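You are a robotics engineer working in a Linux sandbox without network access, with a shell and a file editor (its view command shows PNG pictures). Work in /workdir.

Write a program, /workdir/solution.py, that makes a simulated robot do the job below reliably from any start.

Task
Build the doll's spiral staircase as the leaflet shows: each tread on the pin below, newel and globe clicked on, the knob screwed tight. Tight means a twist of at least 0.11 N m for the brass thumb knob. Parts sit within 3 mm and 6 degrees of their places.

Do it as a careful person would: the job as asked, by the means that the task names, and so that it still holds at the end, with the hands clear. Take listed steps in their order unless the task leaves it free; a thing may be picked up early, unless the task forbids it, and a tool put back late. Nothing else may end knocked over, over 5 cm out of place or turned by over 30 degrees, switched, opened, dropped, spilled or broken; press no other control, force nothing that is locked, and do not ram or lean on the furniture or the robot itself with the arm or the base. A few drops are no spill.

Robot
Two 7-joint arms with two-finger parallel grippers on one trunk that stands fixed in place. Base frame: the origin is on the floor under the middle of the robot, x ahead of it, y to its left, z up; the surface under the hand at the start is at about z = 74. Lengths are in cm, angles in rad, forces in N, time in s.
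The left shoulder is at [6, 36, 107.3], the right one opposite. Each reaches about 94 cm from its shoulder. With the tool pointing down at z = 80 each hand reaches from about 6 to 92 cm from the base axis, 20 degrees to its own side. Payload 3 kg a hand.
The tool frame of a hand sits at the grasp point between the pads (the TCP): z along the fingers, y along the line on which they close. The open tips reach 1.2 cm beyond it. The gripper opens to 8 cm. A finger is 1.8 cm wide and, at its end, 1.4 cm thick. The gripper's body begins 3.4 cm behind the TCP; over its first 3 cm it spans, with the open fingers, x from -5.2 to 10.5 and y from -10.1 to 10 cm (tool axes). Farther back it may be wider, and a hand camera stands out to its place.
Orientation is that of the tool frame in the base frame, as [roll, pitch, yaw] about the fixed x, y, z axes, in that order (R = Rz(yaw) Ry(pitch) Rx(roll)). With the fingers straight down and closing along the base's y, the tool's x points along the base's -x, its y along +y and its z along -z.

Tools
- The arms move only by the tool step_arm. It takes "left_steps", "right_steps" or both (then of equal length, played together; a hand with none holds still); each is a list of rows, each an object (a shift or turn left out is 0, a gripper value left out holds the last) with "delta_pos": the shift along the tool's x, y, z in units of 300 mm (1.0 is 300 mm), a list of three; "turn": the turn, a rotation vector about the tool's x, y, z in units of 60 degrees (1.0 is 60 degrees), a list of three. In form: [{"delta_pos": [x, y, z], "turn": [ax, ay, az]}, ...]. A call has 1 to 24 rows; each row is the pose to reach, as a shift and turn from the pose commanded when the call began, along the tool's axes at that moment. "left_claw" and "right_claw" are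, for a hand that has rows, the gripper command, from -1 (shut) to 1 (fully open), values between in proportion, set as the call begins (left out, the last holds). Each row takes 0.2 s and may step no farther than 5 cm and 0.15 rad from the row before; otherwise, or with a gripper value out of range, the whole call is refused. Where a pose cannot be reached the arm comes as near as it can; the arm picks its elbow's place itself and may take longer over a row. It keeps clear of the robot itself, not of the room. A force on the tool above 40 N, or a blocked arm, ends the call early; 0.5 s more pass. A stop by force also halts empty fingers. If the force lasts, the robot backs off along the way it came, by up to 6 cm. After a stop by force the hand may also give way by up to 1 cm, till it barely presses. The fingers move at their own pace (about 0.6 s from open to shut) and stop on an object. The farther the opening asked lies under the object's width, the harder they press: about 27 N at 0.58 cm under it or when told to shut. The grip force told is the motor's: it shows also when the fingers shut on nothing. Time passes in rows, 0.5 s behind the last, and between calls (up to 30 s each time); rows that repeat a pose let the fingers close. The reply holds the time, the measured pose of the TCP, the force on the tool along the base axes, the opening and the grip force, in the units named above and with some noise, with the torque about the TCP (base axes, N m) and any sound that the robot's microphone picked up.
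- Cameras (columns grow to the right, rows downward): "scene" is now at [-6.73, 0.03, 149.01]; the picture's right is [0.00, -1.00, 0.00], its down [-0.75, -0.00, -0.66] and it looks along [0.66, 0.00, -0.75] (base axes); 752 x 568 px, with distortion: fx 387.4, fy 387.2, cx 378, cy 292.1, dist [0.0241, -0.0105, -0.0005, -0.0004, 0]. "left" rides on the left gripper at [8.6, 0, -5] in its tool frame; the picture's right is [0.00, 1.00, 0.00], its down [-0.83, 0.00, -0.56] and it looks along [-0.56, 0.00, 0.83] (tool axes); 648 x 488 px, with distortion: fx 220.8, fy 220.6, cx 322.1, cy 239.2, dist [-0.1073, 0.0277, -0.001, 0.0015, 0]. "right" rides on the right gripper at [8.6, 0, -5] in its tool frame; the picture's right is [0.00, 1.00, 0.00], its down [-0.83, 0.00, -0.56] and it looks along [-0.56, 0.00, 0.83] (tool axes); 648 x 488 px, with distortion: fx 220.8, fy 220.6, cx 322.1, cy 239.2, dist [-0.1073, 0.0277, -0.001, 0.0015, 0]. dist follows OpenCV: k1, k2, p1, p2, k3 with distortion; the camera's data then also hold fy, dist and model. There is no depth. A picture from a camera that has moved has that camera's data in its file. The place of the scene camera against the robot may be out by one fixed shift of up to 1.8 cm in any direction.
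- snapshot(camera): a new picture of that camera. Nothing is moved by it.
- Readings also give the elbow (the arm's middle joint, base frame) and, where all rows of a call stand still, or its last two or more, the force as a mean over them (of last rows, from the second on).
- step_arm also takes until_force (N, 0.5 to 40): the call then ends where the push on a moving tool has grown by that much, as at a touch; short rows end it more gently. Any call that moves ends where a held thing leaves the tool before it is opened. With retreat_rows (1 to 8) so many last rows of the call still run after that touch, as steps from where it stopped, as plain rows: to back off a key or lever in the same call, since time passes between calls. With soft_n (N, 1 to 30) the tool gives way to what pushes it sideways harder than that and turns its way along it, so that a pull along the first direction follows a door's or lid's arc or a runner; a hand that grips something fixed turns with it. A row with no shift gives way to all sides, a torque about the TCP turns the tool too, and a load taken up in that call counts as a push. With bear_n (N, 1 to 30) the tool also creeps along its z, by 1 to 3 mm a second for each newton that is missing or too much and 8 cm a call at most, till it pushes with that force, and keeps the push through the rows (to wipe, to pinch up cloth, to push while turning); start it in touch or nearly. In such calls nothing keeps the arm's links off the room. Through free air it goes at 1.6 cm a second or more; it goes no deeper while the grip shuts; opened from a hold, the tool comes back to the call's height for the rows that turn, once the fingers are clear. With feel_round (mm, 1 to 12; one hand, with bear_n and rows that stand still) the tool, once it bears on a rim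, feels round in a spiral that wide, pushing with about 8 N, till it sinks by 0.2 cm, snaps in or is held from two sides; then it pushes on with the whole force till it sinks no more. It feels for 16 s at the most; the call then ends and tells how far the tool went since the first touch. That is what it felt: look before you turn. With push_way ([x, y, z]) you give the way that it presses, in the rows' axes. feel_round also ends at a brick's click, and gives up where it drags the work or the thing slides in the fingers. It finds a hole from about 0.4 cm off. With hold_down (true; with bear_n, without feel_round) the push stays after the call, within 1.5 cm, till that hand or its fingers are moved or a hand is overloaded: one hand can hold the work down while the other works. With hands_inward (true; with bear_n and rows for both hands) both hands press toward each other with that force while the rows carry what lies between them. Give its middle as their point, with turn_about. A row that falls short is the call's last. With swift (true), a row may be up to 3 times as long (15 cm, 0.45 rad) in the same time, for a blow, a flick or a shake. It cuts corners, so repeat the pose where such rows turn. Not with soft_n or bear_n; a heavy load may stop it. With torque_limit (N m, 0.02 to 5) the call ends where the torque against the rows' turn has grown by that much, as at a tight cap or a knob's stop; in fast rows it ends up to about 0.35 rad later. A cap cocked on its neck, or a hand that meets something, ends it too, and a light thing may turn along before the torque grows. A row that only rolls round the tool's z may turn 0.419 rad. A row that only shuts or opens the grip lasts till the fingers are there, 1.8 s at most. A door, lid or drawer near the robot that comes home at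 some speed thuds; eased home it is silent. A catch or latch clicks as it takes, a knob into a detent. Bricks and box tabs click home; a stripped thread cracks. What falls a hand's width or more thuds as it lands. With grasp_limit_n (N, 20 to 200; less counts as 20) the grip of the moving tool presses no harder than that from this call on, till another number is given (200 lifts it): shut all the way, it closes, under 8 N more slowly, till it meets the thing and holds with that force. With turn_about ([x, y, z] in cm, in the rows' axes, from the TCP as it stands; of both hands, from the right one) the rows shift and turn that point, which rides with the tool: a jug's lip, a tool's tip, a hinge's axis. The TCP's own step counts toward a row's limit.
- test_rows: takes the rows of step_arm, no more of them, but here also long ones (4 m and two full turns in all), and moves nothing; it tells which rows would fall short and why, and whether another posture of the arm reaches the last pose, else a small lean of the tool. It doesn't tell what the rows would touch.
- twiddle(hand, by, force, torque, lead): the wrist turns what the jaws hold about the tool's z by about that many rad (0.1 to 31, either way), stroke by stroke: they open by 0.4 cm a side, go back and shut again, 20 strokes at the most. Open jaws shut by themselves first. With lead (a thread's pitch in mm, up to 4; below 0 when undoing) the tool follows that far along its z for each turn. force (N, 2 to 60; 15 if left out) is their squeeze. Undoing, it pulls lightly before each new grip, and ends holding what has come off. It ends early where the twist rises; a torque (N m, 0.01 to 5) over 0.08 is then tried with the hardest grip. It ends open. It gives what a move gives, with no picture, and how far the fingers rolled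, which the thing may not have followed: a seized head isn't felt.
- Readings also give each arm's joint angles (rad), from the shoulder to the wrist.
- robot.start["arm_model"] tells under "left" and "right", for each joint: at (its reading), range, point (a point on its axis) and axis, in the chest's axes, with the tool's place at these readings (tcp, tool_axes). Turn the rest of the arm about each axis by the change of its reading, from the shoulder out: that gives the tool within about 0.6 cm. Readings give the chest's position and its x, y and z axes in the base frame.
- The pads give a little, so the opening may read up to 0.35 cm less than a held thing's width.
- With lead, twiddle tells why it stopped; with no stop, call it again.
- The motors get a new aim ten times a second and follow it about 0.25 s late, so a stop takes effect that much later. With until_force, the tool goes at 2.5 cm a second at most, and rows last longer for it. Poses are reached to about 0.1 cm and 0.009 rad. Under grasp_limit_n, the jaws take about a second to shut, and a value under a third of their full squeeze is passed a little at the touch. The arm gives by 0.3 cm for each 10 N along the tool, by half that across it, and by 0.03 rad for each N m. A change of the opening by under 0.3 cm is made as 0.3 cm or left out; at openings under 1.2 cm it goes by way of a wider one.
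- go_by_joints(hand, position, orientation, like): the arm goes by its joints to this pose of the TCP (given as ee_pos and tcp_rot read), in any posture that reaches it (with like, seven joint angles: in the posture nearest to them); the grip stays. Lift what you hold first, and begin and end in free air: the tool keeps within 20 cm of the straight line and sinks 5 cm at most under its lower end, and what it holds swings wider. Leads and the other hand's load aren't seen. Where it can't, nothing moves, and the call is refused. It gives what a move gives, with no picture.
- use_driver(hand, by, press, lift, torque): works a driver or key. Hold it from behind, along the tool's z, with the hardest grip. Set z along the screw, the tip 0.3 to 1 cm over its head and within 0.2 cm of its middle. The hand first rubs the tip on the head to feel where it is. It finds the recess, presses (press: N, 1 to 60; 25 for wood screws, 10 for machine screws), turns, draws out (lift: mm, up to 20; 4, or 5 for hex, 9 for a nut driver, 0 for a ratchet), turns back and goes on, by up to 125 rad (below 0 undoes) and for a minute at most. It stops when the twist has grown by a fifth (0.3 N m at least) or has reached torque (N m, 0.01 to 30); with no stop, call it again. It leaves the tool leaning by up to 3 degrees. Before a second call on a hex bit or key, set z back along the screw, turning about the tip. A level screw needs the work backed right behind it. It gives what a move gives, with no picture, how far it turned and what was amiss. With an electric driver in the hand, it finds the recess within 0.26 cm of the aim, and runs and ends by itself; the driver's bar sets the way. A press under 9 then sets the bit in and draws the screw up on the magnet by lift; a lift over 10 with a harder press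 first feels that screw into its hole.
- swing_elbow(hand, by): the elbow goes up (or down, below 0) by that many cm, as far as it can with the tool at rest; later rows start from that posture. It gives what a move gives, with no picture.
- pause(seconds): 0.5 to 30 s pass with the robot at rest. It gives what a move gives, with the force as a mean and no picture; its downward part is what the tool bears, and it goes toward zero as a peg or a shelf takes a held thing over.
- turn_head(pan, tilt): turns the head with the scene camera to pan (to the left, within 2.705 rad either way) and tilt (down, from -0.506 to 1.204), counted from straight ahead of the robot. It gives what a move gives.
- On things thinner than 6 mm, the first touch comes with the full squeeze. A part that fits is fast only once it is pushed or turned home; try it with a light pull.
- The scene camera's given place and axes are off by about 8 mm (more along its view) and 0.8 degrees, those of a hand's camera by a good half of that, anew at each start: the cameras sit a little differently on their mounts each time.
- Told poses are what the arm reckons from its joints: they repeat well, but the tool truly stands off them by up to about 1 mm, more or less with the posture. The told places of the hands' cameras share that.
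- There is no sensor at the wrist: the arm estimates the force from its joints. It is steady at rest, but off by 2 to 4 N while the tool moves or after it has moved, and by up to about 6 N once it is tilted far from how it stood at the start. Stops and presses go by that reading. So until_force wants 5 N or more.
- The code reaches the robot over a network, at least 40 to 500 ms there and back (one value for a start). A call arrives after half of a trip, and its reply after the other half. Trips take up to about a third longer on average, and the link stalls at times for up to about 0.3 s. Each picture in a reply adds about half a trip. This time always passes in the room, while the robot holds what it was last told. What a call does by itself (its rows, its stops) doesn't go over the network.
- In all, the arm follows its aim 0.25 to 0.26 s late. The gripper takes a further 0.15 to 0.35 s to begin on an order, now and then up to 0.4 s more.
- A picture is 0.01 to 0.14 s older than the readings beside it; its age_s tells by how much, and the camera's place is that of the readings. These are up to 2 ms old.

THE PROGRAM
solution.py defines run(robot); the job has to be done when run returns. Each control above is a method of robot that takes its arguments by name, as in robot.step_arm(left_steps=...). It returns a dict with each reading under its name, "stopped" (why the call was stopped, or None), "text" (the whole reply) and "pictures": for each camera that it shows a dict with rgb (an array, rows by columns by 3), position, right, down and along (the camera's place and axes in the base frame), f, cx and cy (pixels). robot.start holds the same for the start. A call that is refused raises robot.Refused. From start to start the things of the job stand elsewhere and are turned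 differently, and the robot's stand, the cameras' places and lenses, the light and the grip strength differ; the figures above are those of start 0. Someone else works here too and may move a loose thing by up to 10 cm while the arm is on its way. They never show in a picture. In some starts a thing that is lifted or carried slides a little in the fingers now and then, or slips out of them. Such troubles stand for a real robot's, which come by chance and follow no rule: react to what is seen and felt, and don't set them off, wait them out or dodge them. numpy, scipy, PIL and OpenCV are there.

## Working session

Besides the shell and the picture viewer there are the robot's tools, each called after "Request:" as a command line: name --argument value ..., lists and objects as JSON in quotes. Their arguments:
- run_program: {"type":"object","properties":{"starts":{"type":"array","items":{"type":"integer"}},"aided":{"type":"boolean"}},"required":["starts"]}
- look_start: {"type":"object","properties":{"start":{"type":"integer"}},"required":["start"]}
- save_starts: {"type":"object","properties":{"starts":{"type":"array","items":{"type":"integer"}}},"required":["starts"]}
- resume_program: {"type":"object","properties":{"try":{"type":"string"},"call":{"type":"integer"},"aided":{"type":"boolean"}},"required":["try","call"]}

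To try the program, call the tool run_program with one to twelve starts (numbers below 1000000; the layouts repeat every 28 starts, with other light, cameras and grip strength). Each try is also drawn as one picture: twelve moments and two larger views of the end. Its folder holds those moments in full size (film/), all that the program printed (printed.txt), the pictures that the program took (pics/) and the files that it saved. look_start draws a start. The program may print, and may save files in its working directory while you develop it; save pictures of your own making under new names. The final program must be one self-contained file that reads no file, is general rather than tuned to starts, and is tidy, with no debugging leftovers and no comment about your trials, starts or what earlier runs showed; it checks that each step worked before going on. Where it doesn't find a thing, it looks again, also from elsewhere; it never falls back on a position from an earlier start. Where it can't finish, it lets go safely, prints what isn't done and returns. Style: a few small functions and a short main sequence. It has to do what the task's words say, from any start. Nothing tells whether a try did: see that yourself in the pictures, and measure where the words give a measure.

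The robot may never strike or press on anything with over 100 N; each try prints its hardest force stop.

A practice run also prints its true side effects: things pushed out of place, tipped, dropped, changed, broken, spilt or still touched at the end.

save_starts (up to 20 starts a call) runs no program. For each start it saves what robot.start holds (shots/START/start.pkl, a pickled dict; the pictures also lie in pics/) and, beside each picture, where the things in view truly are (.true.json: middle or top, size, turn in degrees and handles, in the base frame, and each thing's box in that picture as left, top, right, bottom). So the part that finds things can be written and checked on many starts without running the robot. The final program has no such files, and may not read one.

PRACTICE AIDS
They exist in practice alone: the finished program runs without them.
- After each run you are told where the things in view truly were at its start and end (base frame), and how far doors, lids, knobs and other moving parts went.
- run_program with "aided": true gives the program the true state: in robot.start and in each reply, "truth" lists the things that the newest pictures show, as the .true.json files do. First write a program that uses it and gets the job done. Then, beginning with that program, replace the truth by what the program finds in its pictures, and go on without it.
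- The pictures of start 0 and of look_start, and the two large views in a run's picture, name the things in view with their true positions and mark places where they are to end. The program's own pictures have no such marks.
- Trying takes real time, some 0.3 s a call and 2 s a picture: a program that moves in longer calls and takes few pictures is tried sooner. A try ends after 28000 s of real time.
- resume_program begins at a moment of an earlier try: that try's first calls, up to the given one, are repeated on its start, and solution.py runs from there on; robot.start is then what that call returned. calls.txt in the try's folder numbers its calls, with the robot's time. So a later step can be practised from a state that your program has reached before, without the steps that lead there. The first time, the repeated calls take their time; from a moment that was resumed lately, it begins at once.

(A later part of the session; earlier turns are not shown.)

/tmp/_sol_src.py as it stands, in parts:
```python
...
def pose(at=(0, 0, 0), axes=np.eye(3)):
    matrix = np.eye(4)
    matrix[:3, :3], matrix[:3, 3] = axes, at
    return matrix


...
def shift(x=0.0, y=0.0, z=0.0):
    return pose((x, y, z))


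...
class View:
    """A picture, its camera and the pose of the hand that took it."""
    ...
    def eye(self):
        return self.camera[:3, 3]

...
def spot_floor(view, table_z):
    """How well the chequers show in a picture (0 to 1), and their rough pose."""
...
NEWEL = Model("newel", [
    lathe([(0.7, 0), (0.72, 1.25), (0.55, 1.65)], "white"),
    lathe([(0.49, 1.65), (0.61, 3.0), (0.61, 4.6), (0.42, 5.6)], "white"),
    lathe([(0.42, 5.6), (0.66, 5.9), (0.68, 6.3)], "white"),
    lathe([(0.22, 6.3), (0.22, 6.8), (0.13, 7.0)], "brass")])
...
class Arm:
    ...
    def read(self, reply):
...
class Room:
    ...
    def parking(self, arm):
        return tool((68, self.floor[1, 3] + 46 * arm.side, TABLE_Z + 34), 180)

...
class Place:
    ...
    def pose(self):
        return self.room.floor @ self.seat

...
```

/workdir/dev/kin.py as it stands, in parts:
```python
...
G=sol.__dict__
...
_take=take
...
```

```bash
cd /workdir && cat src/p9_hands.py dev/main.py dev/devhooks.py
```

```text
# ---------------------------------------------------------------- handling a part

# What to try where a part catches: shifts at the tip of its guide, turns at the pin of the tread below.
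SHIFTS = [np.eye(4)] * 2 + [pose(at) for radius in (0.1, 0.2) for at in polar(radius, np.arange(0, 360, 90))]
TURNS = (0, 0, -1.5, 1.5, -3, 3)
# Ways in which a part may have turned between the pads.
SLIPS = [about(axis, angle) for axis in "xz" for angle in (-6, 6)] + [
    about("y", angle) for angle in (0, -6, 6, -14, 14, -24, 24, -36, 36, -50, 50)]
TIGHT, LEAD = 0.16, 0.1


def refit(room, views, thing):
    """Updates the pose of a part at rest, which the last view must still show; gives the change."""
    model = thing.model
    if model in SMALL and not room.threaded(thing.pose):
        at, _ = best_fit(room, views, model, [thing.pose])
    else:
        tilt = 0.2 if lean(thing.pose) > 1 else FIXED if model.round else 0.04
        at, _ = fit(views, model, thing.pose, ((0.4, 0.4, 0.1), (tilt, tilt, tilt if model.round else max(tilt, 0.15))))
    if fit(views[-1:], model, at, (0.05, 0.01), (2,))[1] < GOOD_FIT - 0.05:
        raise Trouble(f"the {model.name} is not where it should be")
    change, thing.pose = at @ inverse(thing.pose), at
    return change


def measure_hold(arm, views=None):
    """Updates the pose of the held part in the tool's frame, and tells if the pictures show it."""
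    views, model = [view.from_tool(arm.held) for view in views or [arm.view()]], arm.load.model
    pivot = pose(model.middle, arm.held[:3, :3].T) if model in SMALL else inverse(arm.held)
    slips, give = (SLIPS[4:], (FIXED, 0.15, FIXED)) if model.round else (SLIPS, 0.15)
    found = [fit(views, model, np.eye(4), (0.45, 0.005), WIDE)]
    found += [fit(views, model, pivot @ slip @ inverse(pivot), (0.45, give), WIDE) for slip in slips]
    # The larger a turn in the fingers, the more clearly it has to show.
    change, quality = max(found, key=lambda entry: entry[1] - min(0.005 * apart(entry[0], np.eye(4))[1], 0.12))
    # One camera hardly tells how far off a small part is, so only a clear slide counts.
    if model in SMALL and abs(carry(change, model.middle)[0]) < 0.35 and lean(change) < 9:
        change, quality = fit(views, model, np.eye(4), ((0.01, 0.1, 0.4), 0.005), WIDE)
    if quality > 0.2:
        arm.held = arm.held @ change
    return quality > 0.2


def side_look(room, arm, thing, facing):
    """A picture of a part from as nearly square to a direction as the hand can get."""
    for height, angle, side in itertools.product((6, 9), (90, 65, 115, 45), (1, -1)):
        goal = tool(thing.middle + height * UP, facing + side * angle)
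        if np.min(room.margins(arm, [goal], arm.opening)) > 1 and room.reach(arm, goal):
            return [arm.view()]
    return []


def take(room, plan):
    """Picks a part up, after looks at it from above and from close by, unless these show it to lie otherwise."""
    arm, thing, grasp, start = plan.arm, plan.thing, plan.grasp, plan.start
    room.park(arm.other)
    arm.wide = grasp.opening
    arm.grip(arm.wide)
    views = side_look(room, arm, thing, heading(start @ grasp.pose)) if thing.model.round else []
    for height in (LOOK_HEIGHT, 3.0):
        room.travel(arm, backed(start @ grasp.pose, height))
        views.append(arm.view())
        start = refit(room, views, thing) @ start
        if apart(start, plan.start)[1] > 15:
            return False
    if arm.glide(start @ grasp.pose, 0.6, until_force=9)["stopped"]:
        raise Trouble(f"the fingers met something on the way to the {thing.model.name}")
    held = inverse(arm.pose) @ start
    arm.grip(0)
    if not max(grasp.width - 0.6, EMPTY) < arm.opening < grasp.width + 0.4:
        raise Trouble(f"the fingers missed the {thing.model.name}")
    arm.load, arm.held = thing, held
    lift(room, arm)
    return True


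def lift(room, arm):
    """Raises the held part off whatever it stands or is threaded on."""
    height = max(3.0, room.threaded(arm.pose @ arm.held) + 1.5)
    if arm.glide(moved(arm.pose, height * UP), 0.8, until_force=15)["stopped"]:
        raise Trouble(f"the {arm.load.model.name} does not come up freely")


def let_go(arm):
    """Opens the fingers, draws them back and finds where the part has come to rest."""
    thing, start, views = arm.load, arm.pose, []
    thing.pose, arm.load = start @ arm.held, None
    arm.grip(arm.wide)
    for height in (3.0, LOOK_HEIGHT):
        arm.glide(backed(start, height), 1.0)
        views.append(arm.view())
    return views


def look_at_guide(room, arm, place, target):
    """Measures the hold and the guide in the same pictures, from either side; gives the target corrected."""
    views = []
    for side in (-1, 1):
        offsets = ([polar(3, side * angle, place.rise + 0.8) for angle in (90, 45, 135)] if place.model.round else
                   [polar(3.7, 22 + side * angle, place.rise - 1.5) for angle in (54, 90, 120)])
        stands = [arm.to_hold(target @ pose(offset)) for offset in offsets]
        gaps, spare = room.margins(arm, stands, arm.opening)
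        if any(room.reach(arm, stand) for stand in itertools.compress(stands, (gaps > 0.5) & (spare > 0.5))):
            views.append(arm.view())
    if not views:
        room.travel(arm, arm.to_hold(target, place.rise + 3))
        views.append(arm.view())
    if not measure_hold(arm, views):
        raise Trouble(f"the {place.model.name} does not show in the fingers")
    target, guide = room.track_floor(views) @ target, room.floor @ place.guide.pose
    slack = ((0.3, 0.3, 0.05) if len(views) > 1 else 0.05, FIXED)
    at, quality = fit(views, place.guide.model, guide, slack)
    return moved(target, (at - guide)[:3, 3] * [1, 1, 0] * (quality > GOOD_FIT))


def lower(arm, target, top, bottom, nudges):
    """Lowers the held part from one height over its target to another; where it catches, tries beside that."""
    for nudge in nudges:
        if not arm.glide(arm.to_hold(target @ nudge, top), 0.6, until_force=8)["stopped"]:
            arm.glide(arm.to_hold(target @ nudge, bottom - 0.15), 0.25, until_force=6)
        measure_hold(arm)
        if arm.height_over(target) < bottom + 0.33:
            return
        arm.glide(moved(arm.pose, 1.2 * UP), 0.6)
        measure_hold(arm)
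    raise Trouble(f"the {arm.load.model.name} does not go down into its place")


def pin_bearing(room, place):
    """How far round from a tread's seat the pin below stands, since each tread tips a little in its play."""
    stairs = [thing.pose for thing in room.things if thing.placed and thing.model is TREAD]
    if not stairs:
        return 0.0
    x, y, _ = (inverse(place.pose) @ max(stairs, key=lambda at: at[2, 3]))[:3, :3] @ (BOSS + RISE * UP)
    return np.clip(np.degrees(np.arctan2(y, x)), -3, 3)


def press(arm, force, rows=2, **options):
    """Bears straight down with the held part."""
    return arm.follow([arm.pose] * rows, bear_n=force, push_way=(-arm.pose[2, :3]).tolist(), **options)


def feel_in(arm, target, rise, force=8):
    """Lowers a small held part onto a guide that stands `rise` high; where it rests on the tip, feels round."""
    def is_down(height):
        offset = (arm.pose @ arm.held - target)[:3, 3]
        return np.hypot(*offset[:2]) < 0.4 and offset[2] < height

    for _ in range(3):
        if not arm.glide(arm.to_hold(target, rise + 0.5), 0.6, until_force=8)["stopped"]:
            arm.glide(arm.to_hold(target, -0.15), 0.25, until_force=6)
        measure_hold(arm)
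        if is_down(min(rise - 0.35, 0.35)):
            return
        sank = "sank" in (press(arm, force, feel_round=4)["stopped"] or "")
        measure_hold(arm)
        if "snap" in arm.heard or sank and is_down(min(rise + 0.1, 0.45)):
            return
        arm.glide(moved(arm.pose, 1.2 * UP), 0.6)
        measure_hold(arm)
    raise Trouble(f"the {arm.load.model.name} does not find its way on")


def click(arm):
    """Pushes the held part straight down until it snaps on."""
    for force in (15, 26, 30):
        if "snap" not in arm.heard:
            press(arm, force, 8)
    if "snap" not in arm.heard:
        raise Trouble(f"the {arm.load.model.name} does not click on")


def start_thread(arm, target, rise):
    """Sets the held knob on the rod and turns it until a light pull no longer lifts it."""
    for attempt in range(3):
        feel_in(arm, target @ about("z", 50 * attempt), rise)
        knob = arm.pose @ arm.held
        arm.follow([arm.to_hold(knob @ about("z", -angle)) for angle in range(8, 65 + 50 * attempt, 8)])
        if arm.glide(moved(arm.pose, 0.7 * UP), 0.15, until_force=7)["stopped"]:
            return
    raise Trouble("the knob does not take to its thread")


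def thread_on(room, arm, place, target):
    """Slides a held tread down the rod and onto the pin of the one below."""
    lower(arm, target, place.rise + 0.5, place.rise - 1.7, SHIFTS)
    bearing = pin_bearing(room, place)
    lower(arm, target, 1.3, 0, [about("z", bearing + angle) for angle in TURNS])
    arm.glide(arm.to_hold(target), 0.25, until_force=6)


def put(room, plan):
    """Brings the held part down its guide into its place, makes it fast if it is of that kind, and lets go."""
    arm, thing, place, model = plan.arm, plan.thing, plan.place, plan.thing.model
    target, top = look_at_guide(room, arm, place, plan.target), place.rise + 0.5
    way = [arm.to_hold(target, height) for height in np.linspace(0, top, 8)]
    if np.min(room.margins(arm, way, arm.wide, with_load=False)) < 0.1:
        raise Trouble(f"the {model.name} sits too far askew in the fingers")
    room.travel(arm, arm.to_hold(target, top + 0.7))
    arm.heard = ""
    if model is KNOB:
        start_thread(arm, target, place.rise)
    elif model in SMALL:
        feel_in(arm, target, place.rise, 20 if model in CLICKING else 8)
    elif model.round:
        lower(arm, target, top, 0, SHIFTS)
    else:
        thread_on(room, arm, place, target)
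    if model in CLICKING:
        click(arm)
    thing.placed = model in FASTENED
    views = let_go(arm)
    if not thing.placed:
        thing.pose = moved(target, max((thing.pose - target)[2, 3], 0) * UP)
        refit(room, views, thing)
    if not place.is_filled():
        raise Trouble(f"the {model.name} does not sit right")


def set_down(room, arm, targets):
    """Stands the held part at the first of some targets on the mat that the hand can get to."""
    for target in targets:
        roomy = np.min(room.margins(arm, [arm.to_hold(target, 0.5)], arm.wide, with_load=False)) > 0.2
        if roomy and room.reach(arm, arm.to_hold(target, 2.0)):
            measure_hold(arm)
            arm.glide(arm.to_hold(target, -0.3), 0.25, until_force=6)
            thing, views = arm.load, let_go(arm)
            thing.pose = target
            refit(room, views, thing)
            return
    raise Trouble(f"no room to set the {arm.load.model.name} down")


def screw_tight(room):
    """Turns the knob down its thread until the twist has risen to the tight mark."""
    knob, grasp = next(thing for thing in room.things if thing.model is KNOB), GRASPS[KNOB][0]
    over = pose(knob.pose[:3, 3] + 2 * UP) @ about("z", 180) @ grasp.pose
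    arm = max(room.arms, key=lambda arm: min(room.margins(arm, [over], grasp.opening)[1][0], 4) - room.is_parked(arm))
    room.park(arm.other)
    arm.wide = grasp.opening
    arm.grip(arm.wide)
    # The wrist starts from the middle of its range.
    room.travel(arm, over @ about("z", arm.side * np.degrees(arm.postures(over)[0, 6] - arm.limits[6].mean())))
    for _ in range(6):
        at = pose(knob.pose[:3, 3]) @ about("z", heading(arm.pose)) @ grasp.pose
        if arm.glide(at, 0.6, until_force=9)["stopped"]:
            raise Trouble("the fingers met something on the way to the knob")
        reply = arm.call("twiddle", hand=arm.hand, by=13, torque=TIGHT, lead=10 * LEAD)
        knob.pose = moved(knob.pose, -LEAD * float(reply.get("fingers rolled", 0)) / (2 * np.pi) * UP)
        if reply["stopped"]:
            break
    arm.grip(arm.wide)
    arm.glide(moved(arm.pose, 3 * UP), 1.0)
    if "torque asked" not in (reply["stopped"] or "") or room.threaded(knob.pose) < 0.5:
        raise Trouble("the knob is not screwed down tight")


# ---------------------------------------------------------------- the job

def places(room):
    """The leaflet's steps, in its order."""
    def upright(grasp):
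        return abs(grasp.tilt) <= 30

    def on_rod(model, height, angle=0, allowed=lambda grasp: True):
        tip = Thing(rod_tip(np.clip(ROD_LENGTH - height, 1, 6)), rod @ shift(z=ROD_LENGTH))
        return Place(room, model, rod @ shift(z=height) @ about("z", angle), tip, allowed)

    ring, pin, rod = (pose(foot) for foot in (RING_FOOT, NEWEL_FOOT, ROD_FOOT))
    yield Place(room, TOPIARY, ring, Thing(RING, ring), lambda grasp: abs(grasp.tilt) <= 75)
    yield Place(room, NEWEL, pin, Thing(PIN, pin), upright)
    yield Place(room, GLOBE, pin @ shift(z=6.3), Thing(NEWEL, pin), upright)
    for step, model in enumerate([TREAD] * 11 + [LANDING]):
        yield on_rod(model, RISE * step, 180 + STEP_TURN * step, lambda grasp: grasp.kind == "rail")
    yield on_rod(COLLAR, 12 * RISE)
    yield on_rod(KNOB, ROD_LENGTH - 0.25, 0, lambda grasp: grasp.tilt == 0)


def free_hand(room, arm):
    """Gets a hand empty and clear, setting down what it still holds."""
    with contextlib.suppress(Trouble):
        arm.follow([arm.pose])
        if arm.load:
            lift(room, arm)
            set_down(room, arm, standing_places(room, arm.load.model, 12))
    if arm.load:
        arm.glide(moved(arm.pose, (TABLE_Z - arm.pose[2, 3]) * UP), 0.5, until_force=6)
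        let_go(arm)
    if room.margins(arm, [arm.pose], arm.opening)[0][0] < 1:
        arm.grip(max(arm.opening, arm.wide))
        arm.glide(backed(arm.pose, 5), 1.0)


def fill(room, place):
    """Does one step of the leaflet, starting afresh from a look round whenever something goes wrong."""
    in_doubt, room.setbacks = False, []
    for _ in range(20):
        plan = None
        try:
            if in_doubt:
                for arm in room.arms:
                    free_hand(room, arm)
                look_again(room, place)
                in_doubt = False
            if place.is_filled():
                return
            plan = choose(room, place)
            if not take(room, plan):
                continue
            if plan.place is place:
                return put(room, plan)
            set_down(room, plan.arm, [plan.target, *standing_places(room, plan.thing.model, 12)])
        except Trouble as trouble:
            print(f"{trouble}; looking again")
            in_doubt = True
            room.setbacks.append(plan and (plan.arm, plan.grasp))
            if len(room.setbacks) > 6:
                break
    raise Trouble(f"the {place.model.name} could not be put in its place")


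def tighten(room):
    for _ in range(3):
        try:
            return screw_tight(room)
        except Trouble as trouble:
            print(f"{trouble}; trying again")
            for arm in room.arms:
                free_hand(room, arm)
    raise Trouble("the knob could not be screwed tight")


def run(robot):
    room = Room(robot)
    try:
        get_bearings(room)
        steps = list(places(room))
        room.finished = [Thing(place.model, place.pose) for place in steps]
        for place in steps:
            fill(room, place)
        tighten(room)
        print("The staircase stands and its knob is tight.")
    except Trouble as trouble:
        missing = {model.name: count - sum(thing.placed and thing.model is model for thing in room.things)
                   for model, count in KIT.items()}
        print(f"Not done: {trouble}. The knob is not tight; not in place:", {k: n for k, n in missing.items() if n})
    for arm in room.arms if room.floor is not None else ():
        with contextlib.suppress(Trouble):
            free_hand(room, arm)
            room.park(arm)
QUIET|={'spot_pads'}
_choose=choose
def choose(room,place):
    t=time.time();p=_choose(room,place)
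    print(f'PLAN c{room.robot.calls} {place.model.name} z{place.pose[2,3]-room.floor[2,3]:.1f} {"" if p.place is place else "STOPOVER "+p.thing.model.name+" "}{p.arm.hand} {p.grasp.kind} {p.grasp.tilt} score {p.score:.2f} from {p.thing.pose[:3,3].round(1)} lean {lean(p.thing.pose):.0f} ({time.time()-t:.0f}s)')
    return p
_stock=take_stock
def take_stock(room,*a,**k):
    _stock(room,*a,**k)
    print('STOCK c%d'%room.robot.calls,'lacks',[m.name for m in KIT if room.lacks(m)],' '.join(f'{t.model.name[:3]}{t.middle.round(1).tolist()}'+(f'L{lean(t.pose):.0f}' if lean(t.pose)>3 else '') for t in room.things if not t.placed))
_run=run;_gb=get_bearings
def get_bearings(room):
    if room.floor is None: _gb(room);save_state(room);print('floor',room.floor[:3,3],heading(room.floor))
def run(robot):
    global Room
    robot=Spy(robot);room,more=load_state(robot)
    if room: Room=lambda r:room
    _run(robot);summary()
LOG=[]
def summary():
    print('SUMMARY t',SPY[0].time,'calls',SPY[0].calls,'|',' | '.join(LOG))
QUIET|={'best_attitude','best_of','<listcomp>'}
_cal=calibrate
def calibrate(views,z):
    r=_cal(views,z);pickle.dump(([_dump(v) for v in views],r),open('views.pkl','wb'));return r
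QUIET|={'measure_hold'}
_mh=measure_hold
def measure_hold(arm,views=None):
    views=views or [arm.view()];before=arm.held;ok=_mh(arm,views);vs=[v.from_tool() for v in views]
    w=arm.pose@arm.held
    note('hold',vs,arm.load.model,arm.held,_fit(vs,arm.load.model,arm.held,(.02,.002),(2,))[1],before,w=(w[:3,3]-FLOOR[0][:3,3]).round(2).tolist()+rpy(w).tolist(),g=arm.opening)
    return ok
FLOOR=[None];_fill=fill
def fill(room,place):
    FLOOR[0]=room.floor;c=room.robot.calls;_fill(room,place)
    if room.robot.calls>c: save_state(room)
_call=Arm.call
def _armcall(self,control,**k):
    r=_call(self,control,**k)
    if control=='twiddle' or 'feel_round' in k: print('   FELT',self.robot.calls,[l for l in r['text'].split('\n') if l.startswith(('fingers','strokes','the '))],self.pose[:3,3],self.opening)
    return r
Arm.call=_armcall
_refit=refit
def refit(room,views,thing):
    before=thing.pose
    try: return _refit(room,views,thing)
    finally:
        if thing.model in SMALL: note('refit',views,thing.model,thing.pose,_fit(views[-1:],thing.model,thing.pose,(.05,.01),(2,))[1],before)
_tf=Room.track_floor
def _track(self,views,guess=None):
    before=self.floor;c=_tf(self,views,guess);FLOOR[0]=self.floor
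    if apart(before,self.floor)[0]>.2 or apart(before,self.floor)[1]>.5: print('   FLOOR c%d'%self.robot.calls,self.floor[:2,3].round(2),round(heading(self.floor),1))
    return c
Room.track_floor=_track
import pickle,time,os,inspect
np.set_printoptions(precision=3,suppress=True,linewidth=200)
NOTE=[0];SPY=[None];SAVED=set()
_bal=View.balance
def _balance(self,cast): self.cast=cast;return _bal(self,cast)
View.balance=_balance
_vinit=View.__init__
def _init(self,*a,**k):
    _vinit(self,*a,**k);self.key=SPY[0].calls if SPY[0] else 0
View.__init__=_init
def _dump(v): return dict(key=v.key,hand=v.hand,tool=v.tool,opening=v.opening,focus=v.focus,centre=v.centre,dist=v.dist,camera=v.camera,told=v.told,cast=v.cast)
def rpy(at):
    h=heading(at);return np.r_[unit(np.cross(UP,at[:3,2]))[:2]*lean(at),h].round(1)
def note(tag,views,model,at,quality,guess=None,**more):
    NOTE[0]+=1
    pickle.dump(dict(tag=tag,views=[_dump(v) for v in views],model=model.name,at=at,quality=quality,guess=guess,**more),open(f'note{NOTE[0]:03d}.pkl','wb'))
    d='' if guess is None else f'd {(at[:3,3]-guess[:3,3]).round(2)} {np.degrees(turn_vector(at[:3,:3]@guess[:3,:3].T)).round(1)}'
    print(f'[{NOTE[0]}] c{SPY[0].calls} {tag} {model.name} '+('' if tag=='hold' else f'at {at[:3,3].round(2)} {rpy(at)} ')+f'{d} q {quality:.2f}',*[f'{k} {v}' for k,v in more.items()])
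_fit=fit
def fit(views,model,guess,*a,**k):
    at,q=_fit(views,model,guess,*a,**k)
    if len(views)<=4 and a[1:]!=((2,),) and inspect.stack(0)[1].function not in QUIET: note(inspect.stack(0)[1].function,views,model,at,q,guess)
    return at,q
QUIET={'setup','confirm','best_fit'}
_tinit=Trouble.__init__
def _trouble(self,*a): _tinit(self,*a);print('   TROUBLE c%d'%SPY[0].calls,*a);LOG.append('c%d %s'%(SPY[0].calls,a[0]))
Trouble.__init__=_trouble
class Spy:
    def __init__(s,robot): s._r=robot;s.start=robot.start;s.Refused=robot.Refused;s.calls=0;s.time=robot.start.get('time_s');s.truth={};s.last=None;SPY[0]=s
    def __getattr__(s,name):
        f=getattr(s._r,name)
        def g(**k):
            s.calls+=1
            try: r=f(**k)
            except s.Refused as e: s.calls-=1;print('   REFUSED',s.calls,name,e);LOG.append('c%d refused %s'%(s.calls,name));raise
            if name=='go_by_joints': print('   SWING',s.calls,'off',np.round(np.array(r[k['hand']+'_joint angles'])-k['like'],2),'q2 %.2f'%k['like'][1],'dt %.1f'%(r['time_s']-s.time))
            s.time=r.get('time_s',s.time);s.last=r
            for t in r.get('truth') or []: s.truth[(t['name'],tuple(t['centre']))]=t
            if 'left_joint angles' in r: open('joints.txt','a').write(repr([s.calls]+[[r[h+k] for k in ('_ee_pos','_tcp_rot','_joint angles','_force')] for h in HANDS])+'\n')
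            if r.get('stopped'): print('   STOP',s.calls,name,r['stopped'][:24] if 'as much as was asked' in r['stopped'] else r['stopped'][:200])
            snd=[l for l in r['text'].split('\n') if 'sound' in l.lower() or 'heard' in l.lower()]
            if snd: print('   SOUND',s.calls,snd)
            return r
        return g
MODELS={m.name:m for m in (TREAD,LANDING,NEWEL,GLOBE,TOPIARY,COLLAR,KNOB)}
def state_key(r): return '%.1f_%.0f'%(r['time_s'],r['left_ee_pos'][1])
def save_state(room,**more):
    r=room.robot;r.readings=r.pause(seconds=0.5)
    st=dict(floor=room.floor,arms=[(a.mount,a.cast) for a in room.arms],things=[(t.model.name,t.pose,t.placed) for t in room.things],calls=r.calls,pegs=room.pegs,model=r.start['arm_model'],more=more,note=NOTE[0])
    os.makedirs('/workdir/states',exist_ok=True)
    pickle.dump(st,open('/workdir/states/%s.pkl'%state_key(r.readings),'wb'));pickle.dump(st,open('state%03d.pkl'%r.calls,'wb'));print('STATE call',r.calls,'time',r.time)
def load_state(robot):
    t=robot.start['time_s'];f='/workdir/states/%s.pkl'%state_key(robot.start)
    if t==0 or not os.path.exists(f): return None,None
    st=pickle.load(open(f,'rb'));robot.start=dict(robot.start,arm_model=st['model']);robot.calls=st['calls'];NOTE[0]=st['note']
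    room=Room(robot);room.floor=st['floor'];room.pegs=st.get('pegs',room.pegs)
    for a,(m,c) in zip(room.arms,st['arms']): a.mount,a.cast=m,c
    room.things=[Thing(MODELS[n],p,pl) for n,p,pl in st['things']]
    return room,st['more']
```

```bash
cd /workdir && cat dev/t9.py dev/kin.py dev/st.py dev/data.py dev/notes.py dev/sol.py
```

```text
import sys;sys.path.insert(0,'/workdir/dev')
from data import *
class R: pass
def mkroom(s):
    r=R();r.start=pickle.load(open(f'/workdir/shots/{s}/start.pkl','rb'));room=Room(r)
    T={}
    for f in glob.glob(f'/workdir/shots/{s}/pics/*.true.json'):
        for t in json.load(open(f))['things']: T[(t['name'],tuple(t['centre']))]=t
    T=[t for t in T.values() if t['name'] in MODELS]
    c=spot_floor(View(r.start['pictures']['scene']),74)[1][:3,3]
    room.floor=shift(55.4+5*round((c[0]-55.4)/5),7+5*round((c[1]-7)/5),76.3)
    room.things=[Thing(MODELS[t['name']],true_pose(t)) for t in T]
    for t in room.things: t.pose[2,3]=room.level(t.cloud[t.model.cloud[:,2]<.1]).max()
    for a in room.arms:a.pose=room.parking(a)
    return room
def show(p): return f'{p.score:.1f}{p.arm.hand[0]}{p.grasp.tilt}'+('h' if p.grasp.kind=='hub' else '') if p else 'NONE'
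def do(room,place,name):
    if not place.loose(): room.things.append(Thing(place.model,place.pose,True));return ''
    o=name+':'
    for _ in range(6):
        try: p=choose(room,place)
        except Trouble:
            t=place.loose()[0];t.pose=place.pose;t.placed=True;return o+'NONE'
        p.thing.pose=p.target
        if p.place is place: p.thing.placed=True;return o+show(p)
        o+='('+p.thing.model.name[:3]+show(p)+')'
    return o+'LOOP'
if __name__=='__main__':
  for s in map(int,sys.argv[1:]):
    room=mkroom(s);t0=time.time();out=[];room.finished=[Thing(p.model,p.pose) for p in places(room)]
    for n,place in zip('top new glo 0 1 2 3 4 5 6 7 8 9 10 11 col knob'.split(),places(room)): out.append(do(room,place,n))
    print(s,room.floor[:2,3],' '.join(out),round(time.time()-t0),flush=True)
"""kinematic stand-in: python kin.py LAYOUTS"""
import sys;sys.path.insert(0,'/workdir/dev')
from t9 import *
import sol
G=sol.__dict__
rng=np.random.default_rng(0)
class Fake:
    class Refused(Exception): pass
    def __init__(s,room):
        s.room=room;s.start=room.robot.start;s.t=0;s.swings=0;s.calls=0;s.width=1;s.worst=[];s.tag=''
        s.q={a.hand:a.postures(room.parking(a))[0] for a in room.arms};s.T={a.hand:room.parking(a) for a in room.arms};s.o=dict(left=8,right=8)
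    def reply(s,stopped=None,text=''):
        r=dict(stopped=stopped,text=text);s.calls+=1
        for h in HANDS:
            r[h+'_ee_pos']=s.T[h][:3,3];r[h+'_tcp_rot']=Rotation.from_matrix(s.T[h][:3,:3]).as_euler('xyz');r[h+'_joint angles']=s.q[h];r[h+'_grip_width']=s.o[h]
        return r
    def step_arm(s,**k):
        h='left' if 'left_steps' in k else 'right';arm=s.room.arms[HANDS.index(h)]
        if h+'_claw' in k: s.o[h]=s.width if k[h+'_claw']<=-1 else 4*(k[h+'_claw']+1)
        path=[arm.aim@pose(30*np.array(r['delta_pos']),turn(np.pi/3*np.array(r['turn']))) for r in k[h+'_steps']]
        assert len(path)<=24
        for a,b in zip([arm.aim]+path,path):
            d,an=apart(a,b);assert d<=5 and np.radians(an)<=.15,(d,an)
        trail=arm.track(s.q[h],path);s.q[h]=trail[-1];s.T[h]=arm.forward(trail[-1:])[0][0];s.t+=.2*len(path)+.7
        idx=list(range(len(path)))[::-3];links,spare=arm.limbs(trail[idx],np.array(path)[idx])
        pts=s.room.obstacles(arm,arm.load);lg=np.minimum(s.room.wall_gaps(links),cKDTree(pts).query(links,distance_upper_bound=12)[0]).min()-LINK_RADIUS
        tl=np.minimum(trail-arm.limits[:,0],arm.limits[:,1]-trail)
        if lg<.2 or tl.min()<.04: s.worst.append(f'{s.tag}/{sys._getframe(3).f_code.co_name}/{sys._getframe(4).f_code.co_name} link {lg:.1f} limit j{tl.min(0).argmin()+1} {tl.min():.2f} wound {np.abs(trail[-1]-arm.postures(path[-1])[0]).max():.1f}')
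        return s.reply('sank' if 'feel_round' in k else 'pull' if k.get('until_force')==7 else None,'heard: snap' if 'bear_n' in k else '')
    def go_by_joints(s,hand,position,orientation,like):
        arm=s.room.arms[HANDS.index(hand)];T=pose(position,Rotation.from_euler('xyz',orientation).as_matrix());like=np.array(like)
        s.t+=.75+1.35*np.abs(like-s.q[hand]).max();s.swings+=1
        c=arm.forward(np.linspace(s.q[hand],like,20))[0][:,:3,3];sink=c[[0,-1],2].min()-c[:,2].min()
        if sink>3.5: s.worst.append(f'{s.tag} sink {sink:.1f}')
        s.q[hand]=arm.track(like+rng.normal()*.08*np.array([1,0,-arm.side*-1*0-1,0,0,0,0]),[T,T])[-1];s.T[hand]=arm.forward(s.q[hand][None])[0][0]
        return s.reply()
    def twiddle(s,**k):
        s.worst.append('twiddle '+k['hand']+str(s.q[k['hand']].round(1)));return dict(s.reply('torque asked'),**{'fingers rolled':42})
G['fit']=lambda views,model,guess,*a:(guess,1.)
G['measure_hold']=lambda *a:True
Arm.view=lambda self:None
_take=take
def take2(room,plan):
    room.robot.width=plan.grasp.width;room.robot.tag=plan.thing.model.name[:3]+'%.0f'%((plan.target[2,3]-76.3)/1.6)+show(plan);_take(room,plan)
G['take']=take2
def feel(arm,target,rise,force=8):
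    arm.glide(arm.to_hold(target,rise+.5),.6);arm.glide(arm.to_hold(target),.25)
G['feel_in']=feel;G['start_thread']=feel
G['take_stock']=lambda room,*a:None
G['print']=lambda *a:OUT.append(f'!!{ROOM[0].robot.tag}: '+str(a[0]))
OUT=[];ROOM=[0]
_reach=Room.reach;CPU=[]
def reach(self,arm,goal):
    t=time.process_time();r=_reach(self,arm,goal);CPU.append(time.process_time()-t)
    if not r: OUT.append(f'noway {self.robot.tag} {sys._getframe(1).f_code.co_name}/{sys._getframe(2).f_code.co_name}')
    if not r and os.environ.get('WHY') and sys._getframe(1).f_code.co_name!='side_look': why(self,arm,goal)
    return r
def why(room,arm,goal):
    P=arm.postures(goal)[0];e=room.margins(arm,[arm.pose,goal],arm.opening,joints=np.array([arm.joints,P]))
    print(room.robot.tag,arm.hand,'from',arm.pose[:3,3].round(),arm.pose[:3,2].round(1),arm.joints.round(1),'to',goal[:3,3].round(),goal[:3,2].round(1),P.round(1),'ends',np.round(e,1).tolist())
    def leg(q,a,b):
        d,an=apart(a,b);path=line(a,b,np.linspace(0,1,int(d/2.5+an/12)+3)[1:]);tr=arm.track(q,path);g,sp=room.margins(arm,path,arm.opening,joints=tr);return tr[-1],'%.1f/%.1f'%(g.min(),sp.min())
    for k,(a,b) in enumerate(Trip(room,arm,goal).crossings()):
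        r,t1=leg(arm.joints,arm.pose,a);p,t2=leg(P,goal,b);x,t3=leg(r,a,b)
        tr=np.linspace(r,p,30);T=arm.forward(tr)[0];c=T[:,:3,3]
        if k//3%2==0: print('   z%.0f'%a[2,3],k%3,'up',t1,'down',t2,'across',t3,'off %.1f'%np.abs(x-p).max(),'swing stray %.0f sink %.0f gap %.1f'%(np.linalg.norm(c-np.linspace(c[0],c[-1],30),axis=1).max(),c[[0,-1],2].min()-c[:,2].min(),room.margins(arm,T,arm.opening,joints=tr)[0].min()),len(Trip(room,arm,goal).swings(r,p)),(p-r).round(1))
Room.reach=reach
if __name__=='__main__':
  for s in map(int,sys.argv[1:]):
    room=ROOM[0]=mkroom(s);t0=time.time();OUT.clear();CPU.clear();f=Fake(room);room.robot=f
    for a in room.arms: a.robot=f;a.read(f.reply())
    steps=list(places(room));room.finished=[Thing(p.model,p.pose) for p in steps]
    n=len(G['survey'](room,LOOKOUTS));m=len(G['survey'](room,MORE_LOOKOUTS));tags=[]
    for place in steps:
        if not place.loose(): room.things.append(Thing(place.model,place.pose,True));continue
        try: fill(room,place);tags.append(f.tag)
        except Trouble as e:
            OUT.append('FAILED '+str(e))
            for t in place.loose()[:1]: t.pose=place.pose;t.placed=True
            for a in room.arms: a.load=None
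    f.tag='tight'
    try: tighten(room);[room.park(a) for a in room.arms]
    except Trouble as e: OUT.append('FAILED '+str(e))
    print(s,room.floor[:2,3],'views',n,m,'moves %.0fs swings %d calls %d cpu %.0f reach %.0f max %.1f'%(f.t,f.swings,f.calls,time.time()-t0,sum(CPU),max(CPU)),' '.join(t[3:] for t in tags))
    for o in list(dict.fromkeys(OUT+f.worst))[:14]: print('    ',o)
    sys.stdout.flush()
import sys;sys.path.insert(0,'/workdir/dev')
from notes import *
NAMES={m.name:m for m in KIT}
class R: pass
def state(run,call=None):
    fs=sorted(glob.glob(rundir(run)+'/state*.pkl'));f=fs[-1] if call is None else rundir(run)+'/state%03d.pkl'%call if call>=0 else fs[0]
    st=pickle.load(open(f,'rb'));r=R();r.start=dict(pickle.load(open('/workdir/shots/0/start.pkl','rb')),arm_model=st['model']);room=Room(r);room.floor=st['floor']
    for a,(m,c) in zip(room.arms,st['arms']): a.mount,a.cast=m,c;a.pose=room.parking(a)
    room.things=[Thing(NAMES[n],p,pl) for n,p,pl in st['things']]
    room.finished=[Thing(p.model,p.pose) for p in places(room)]
    return room
def show(p): return f'{p.score:.1f}{p.arm.hand[0]}{p.grasp.tilt}'+('h' if p.grasp.kind=='hub' else '') if p else 'NONE'
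from sol import *
import os
def survey(path):
    cache=path+'/cal.pkl'
    out,oj=pickle.load(open(path+'/survey.pkl','rb'))
    views=[View(o['pic'],o['hand'],o['tool']).balance(np.ones(3)) for o in out]
    if os.path.exists(cache): floor,m=pickle.load(open(cache,'rb'))
    else:
        floor,m=calibrate(views,74);pickle.dump((floor,m),open(cache,'wb'))
    T={}
    for v,o in zip(views,out):
        v.correct(m[v.hand]);v.name=o['name']
        for t in o['truth'] or []: T[(t['name'],tuple(t['centre']))]=t
    return views,floor,list(T.values()),oj
MODELS={'stair tread':TREAD,'wide landing':LANDING,'wooden collar':COLLAR,'tiny bay topiary':TOPIARY,'brass thumb knob':KNOB,'newel post':NEWEL}
def true_pose(t):
    c={'stair tread':(3.08,1.45,3.75),'wide landing':(3.08,2.55,3.8)}.get(t['name'],(0,0,t['size'][2]/2))
    return pose(t['centre'])@about('z',t['yaw'])@shift(*(-np.array(c)))
def balanced(views,floor):
    for h in HANDS:
        vs=[v for v in views if v.hand==h]
        if vs:
            c=colour_cast(vs,floor)
            for v in vs:v.balance(c)
    return views
def start0():
    X=np.load('/workdir/dev/cal_start0.npy');V={}
    for run in ('005_start0','006_start0'):
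        for n,p in pickle.load(open(f'/workdir/runs/{run}/pics.pkl','rb')).items():
            if n[0]=='h':continue
            h=p.get('hand') or ('left' if n[0]=='d' else 'right')
            v=View(p,h);A=np.c_[[0,1,0],[-.8264,0,-.563],[-.563,0,.8264]]
            v.tool=v.told@inverse(pose((8.55,0,-5.03),A));v.name=n
            V[n]=v.correct(X[6:12] if h=='right' else X[12:18])
    cache='/workdir/dev/cal_s0.pkl'
    if not os.path.exists(cache): pickle.dump(calibrate(list(V.values()),74),open(cache,'wb'))
    floor,m=pickle.load(open(cache,'rb'))
    for v in V.values(): v.correct(m[v.hand])
    balanced([v for n,v in V.items() if n[0] in 'rl'],floor)
    for h,k in (('left','l0'),('right','r0')):
        c=colour_cast([v for n,v in V.items() if n[0]==h[0]],floor)
        for v in V.values():
            if v.hand==h:v.balance(c)
    return V,floor
PAL=dict(wood=(255,0,255),white=(255,0,0),mahogany=(0,255,0),clay=(0,255,0),leaf=(255,255,0),brass=(0,0,255),yellow=(0,0,255),shade=(0,255,255))
def overlay(v,model,at,size=480,found=False,pad=8):
    px=v.project(carry(at,model.points));c=(px.min(0)+px.max(0))/2;h=(px.max(0)-px.min(0)).max()/2+pad
    s=size/(2*h);M=np.array([[s,0,size/2-s*c[0]],[0,s,size/2-s*c[1]]])
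    im=cv2.warpAffine(np.clip(v.rgb,0,255).astype(np.uint8),M,(size,size),flags=cv2.INTER_CUBIC)
    P,N,Cc=outline(v,model,at)
    if len(P):
        sp=v.project(carry(at,P))
        if found:
            g,w=edges(v,sp,N,Cc,2)
            for q,ww in zip(sp+g[:,None]*N,w):
                if ww>.25:cv2.circle(im,tuple(np.int32((M@[*q,1])*8)),8,(255,255,255),-1,cv2.LINE_AA,3)
        for q,k in zip(sp,Cc): cv2.circle(im,tuple(np.int32((M@[*q,1])*8)),8,PAL.get(list(COLOURS)[k],(255,0,255)),-1,cv2.LINE_AA,3)
    return im[::-1,::-1]
import sys;sys.path.insert(0,'/workdir/dev')
from data import *
ALL={m.name:m for m in globals().copy().values() if isinstance(m,Model)}
def rundir(run): return glob.glob(f'/workdir/runs/{run}*')[0]
import functools
@functools.cache
def picmap(run):
    P=sorted((f for f in glob.glob(rundir(run)+'/pics/*.png') if '/000_' not in f),key=lambda f:int(f.split('/')[-1].split('_')[0]))
    C=[int(l.split()[0]) for l in open(rundir(run)+'/calls.txt') if 'snapshot' in l]
    return dict(zip(C[::-1],P[::-1]))
def mkview(d,run):
    v=View.__new__(View);v.__dict__.update(d)
    v.rgb=np.float32(d['rgb'] if 'rgb' in d else cv2.imread(picmap(run)[d['key']])[...,::-1]);return v.balance(d['cast'])
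def load(run,n):
    N=pickle.load(open(rundir(run)+f'/note{n:03d}.pkl','rb'));N['views']=[mkview(d,run) for d in N['views']];return N
if __name__=='__main__':
    ims=[];L=[];full='-f' in sys.argv;a=[x for x in sys.argv[1:] if x[0]!='-'];size=320 if '-s' in sys.argv else 400
    for n in a[1:]:
        for n in (range(int(n.split(':')[0]),int(n.split(':')[1])+1) if ':' in n else [int(n)]):
            N=load(a[0],n)
            for v in N['views'][-1:] if '-l' in sys.argv else N['views']:
                if full:
                    im=np.uint8(v.rgb).copy();P=outline(v,ALL[N['model']],N['at'])[0]
                    for q in v.project(carry(N['at'],P))[::3]: im[np.clip(int(q[1]+.5),0,487),np.clip(int(q[0]+.5),0,647)]=(0,255,0)
                    ims.append(im[::-1,::-1][70:])
                else: ims.append(overlay(v,ALL[N['model']],N['at'],size,pad=20 if '-w' in sys.argv else 8))
                L.append(f"{n} {N['tag']} {N['quality']:.2f}")
    mont(ims,min(len(ims),3 if full else (6 if size==320 else 5)),labels=L)
from build import source
open('/tmp/_sol_src.py','w').write(source())
exec(compile(source(),'/tmp/_sol_src.py','exec'))
import pickle,json,time,glob,sys
from mont import mont
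np.set_printoptions(precision=3,suppress=True,linewidth=170)
```

```bash
cd /workdir && python - <<'E'
s=open('dev/t9.py').read()
s=s.replace("""    c=spot_floor(View(r.start['pictures']['scene']),74)[1][:3,3]
    room.floor=shift(55.4+5*round((c[0]-55.4)/5),7+5*round((c[1]-7)/5),76.3)
""","""    room.floor=shift(*FLOORS[s%28],76.3)
""").replace("class R: pass","""class R: pass
FLOORS=[(65.4,2),(60.4,2),(65.4,2),(55.4,7),(70.4,-8),(70.4,-3),(65.4,-13),(75.4,2),(60.4,-3),(55.4,-8),(60.4,2),(70.4,-8),(75.4,-8),(75.4,-3),(75.4,-3),(65.4,2),(65.4,-8),(75.4,-8),(70.4,-8),(65.4,2),(75.4,-13),(75.4,-8),(70.4,7),(55.4,2),(75.4,-3),(70.4,-8),(65.4,2),(55.4,7)]""")
s=s.replace("    for a in room.arms:a.pose=room.parking(a)\n","    for a in room.arms:a.pose=room.parking(a)\n    room.pegs=np.reshape([t.pose[:3,3] for t in room.things if t.model is NEWEL],(-1,3))\n")
open('dev/t9.py','w').write(s)
s=open('dev/kin.py').read()
s=s.replace("_take(room,plan)\nG","return _take(room,plan)\nG").replace(";_take(room,plan)",";return _take(room,plan)")
s=s.replace("G['take_stock']=lambda room,*a:None","G['take_stock']=G['look_again']=lambda room,*a:None\nG['refit']=lambda room,views,thing:np.eye(4)\nRoom.track_floor=lambda self,*a:np.eye(4)")
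open('dev/kin.py','w').write(s)
E
grep -n "take(room" dev/kin.py
(export OMP_NUM_THREADS=1; timeout 570 python dev/t9.py 20 25 13 17 > /tmp/t9a.txt 2>&1 & timeout 570 python dev/t9.py 7 12 14 21 > /tmp/t9b.txt 2>&1; wait); cat /tmp/t9a.txt /tmp/t9b.txt
```

```text
44:    room.robot.width=plan.grasp.width;room.robot.tag=plan.thing.model.name[:3]+'%.0f'%((plan.target[2,3]-76.3)/1.6)+show(plan);return _take(room,plan)
20 [ 75.4 -13. ] top:0.6r30 new:2.7r0  0:(tre2.3r15)(tre1.2l0h)2.4r55 1:2.4r55 2:1.6l55 3:0.9r-45 4:2.4r55 5:(tre2.1r30)2.1r55 6:1.9l65 7:2.3r55 8:2.4l45 9:2.6r30 10:2.2r0 11:2.4r45 col:1.9r0 knob:2.1r0 67
25 [70.4 -8. ] top:(tre2.1r0)1.3l-30 new:2.7l0  0:2.4r55 1:2.4r55 2:2.4r55 3:1.7l55 4:1.8r55 5:(tre2.4r30)2.4r55 6:2.2l65 7:2.2r55 8:2.5l45 9:2.6r30 10:1.9r-15 11:2.5r30 col:2.1r0 knob:2.1r0 49
13 [75.4 -3. ] top:1.2l-30 new:2.7l0  0:2.4r55 1:2.4r55 2:2.4r55 3:1.6l55 4:2.1r65 5:1.1r55 6:2.2l65 7:(tre1.8r30)1.8r65 8:1.9r30 9:2.4l15 10:1.9l-15 11:2.6r30 col:(col1.3l30)1.3r0 knob:1.6r0 58
17 [75.4 -8. ] top:(lan1.2r0)1.1l-30 new:2.7l0  0:1.7r45 1:2.4r55 2:2.3r55 3:1.1r45 4:2.1r55 5:1.9r55 6:2.1l65 7:1.8r55 8:2.5l45 9:2.6l30 10:2.0r-15 11:2.5r30 col:1.7r0 knob:NONE 79
7 [75.4  2. ] top:1.4l-30 new:2.7l0  0:2.3r55 1:2.0r55 2:2.4l55 3:2.0l55 4:1.6r55 5:1.6r55 6:2.2l55 7:1.5l65 8:1.4r30 9:2.0r30 10:1.6r0 11:2.4r45 col:1.3l0 knob:1.5l0 28
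12 [75.4 -8. ] top:(top0.9r30)0.9l-30 new:2.7l0  0:1.8r45 1:2.4r55 2:2.0l55 3:1.1r45 4:(tre1.5r0h)2.3r55 5:(tre2.0l30)2.0r55 6:(tre2.1l45)2.1l65 7:(tre2.2r30)2.2r65 8:1.4r15 9:1.4r-15 10:2.3r0 11:2.6r45 col:1.7r0 knob:1.9r0 151
14 [75.4 -3. ] top:(tre2.1l30)(top1.3r-15)1.3l-30 new:2.7l0  0:2.3r55 1:2.4r55 2:2.3l55 3:1.6l55 4:2.0r55 5:(tre1.9r30)1.9r55 6:1.0l-45 7:(tre1.8r30)1.8r65 8:1.9r30 9:1.9l0 10:(tre2.0l-25h)2.5l30 11:2.3r15 col:1.3r0 knob:1.6r0 249
21 [75.4 -8. ] top:(tre2.1l30)(tre2.1l30)1.1l-30 new:2.7l0  0:2.4r55 1:2.4r55 2:2.3r55 3:1.1r45 4:2.3r55 5:1.4r55 6:2.1l65 7:1.3r55 8:2.5l45 9:2.6l30 10:2.3r0 11:2.5r30 col:1.7r0 knob:1.9r0 43
```

```bash
cd /workdir && (export OMP_NUM_THREADS=1; timeout 570 python dev/kin.py 20 3 13 > /tmp/ka.txt 2>&1 & timeout 570 python dev/kin.py 7 9 22 > /tmp/kb.txt 2>&1; wait); cat /tmp/ka.txt /tmp/kb.txt; ls runs/031_start42 | head -20; ls runs
```

```text
20 [ 75.4 -13. ] views 16 14 moves 1052s swings 41 calls 431 cpu 74 reach 9 max 0.5 00.6r30 02.7r0 02.4r55 12.4r55 21.6l55 30.9r-45 42.4r55 52.1r55 61.9l65 72.3r55 82.4l45 92.6r30 102.2r0 112.4r45 121.9r0 142.1r0
     twiddle right[ 0.2  0.7  0.1  1.3 -0.1  1.2 -0.8]
3 [55.4  7. ] views 17 14 moves 922s swings 22 calls 368 cpu 27 reach 8 max 0.6 02.0l0 02.5l0 02.4r55 12.3r55 22.3l55 31.6l45 41.4l45 51.8l45 62.4l55 72.3r55 82.4l45 92.6l30 102.6l30 112.6r45 122.1r0 142.2r0
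     noway kno142.2r0 side_look/take
     twiddle right[ 0.3  0.5  0.5  1.7 -0.2  1.  -0.7]
13 [75.4 -3. ] views 18 14 moves 1062s swings 63 calls 444 cpu 64 reach 9 max 0.7 01.2l-30 02.7l0 02.4r55 12.4r55 22.4r55 31.6l55 42.1r65 51.1r55 62.2l65 71.8r65 81.9r30 92.4l15 101.9l-15 112.6r30 121.3r0 141.6r0
     twiddle right[ 0.3  0.9  0.3  0.9 -0.3  1.4 -0.7]
7 [75.4  2. ] views 18 14 moves 952s swings 48 calls 397 cpu 37 reach 8 max 0.7 01.4l-30 02.7l0 02.3r55 12.0r55 22.4l55 32.0l55 41.6r55 51.6r55 62.2l55 71.5l65 81.4r30 92.0r30 101.6r0 112.4r45 121.3l0 141.5l0
     noway tre81.4r30 <genexpr>/look_at_guide
     tre71.5l65 sink 5.2
     twiddle left[ 0.4  0.9  0.1  0.9 -0.1  1.4 -0.8]
9 [55.4 -8. ] views 17 13 moves 976s swings 27 calls 392 cpu 37 reach 9 max 0.4 02.4l0 02.7l0 02.4r55 12.3r55 22.4l55 32.3l55 42.1r55 52.1r55 62.4l55 72.4r55 82.5r45 92.6r30 102.1l15 112.7r30 122.1r0 142.1l0
     twiddle left[ 0.6  0.4  0.1  1.7 -0.1  1.  -0.9]
22 [70.4  7. ] views 20 15 moves 925s swings 26 calls 372 cpu 31 reach 8 max 0.5 01.3l15 02.7l0 02.4r55 12.2r55 22.3l55 32.4l55 41.9l55 51.4l45 62.4l55 71.6l55 81.9l45 92.5l15 102.0l45 112.4r0 122.1l0 141.9l0
     twiddle left[ 0.4  0.6  0.1  1.4 -0.   1.1 -0.8]
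calls.txt
film
film.png
joints.txt
note001.pkl
note002.pkl
note003.pkl
note004.pkl
note005.pkl
note006.pkl
note007.pkl
note008.pkl
note009.pkl
note010.pkl
note011.pkl
note012.pkl
note013.pkl
note014.pkl
note015.pkl
note016.pkl
003_start5
004_start0
005_start0
006_start0
007_start10
007_start3
007_start5
007_start7
008_start10
008_start14
008_start17
008_start21
008_start3
008_start5
009_start0
010_start0
011_start0
012_start0
013_start0
014_start0
015_start0
016_start0
017_start0
018_start0
019_start0
020_start0
021_start17
022_start0
023_start0
024_start0
025_start0
026_start0
027_start0
028_start31
028_start33
028_start35
028_start38
029_start0
030_start17
031_start40
031_start42
031_start48
031_start51
031_start53
031_start58
031_start59
031_start63
```

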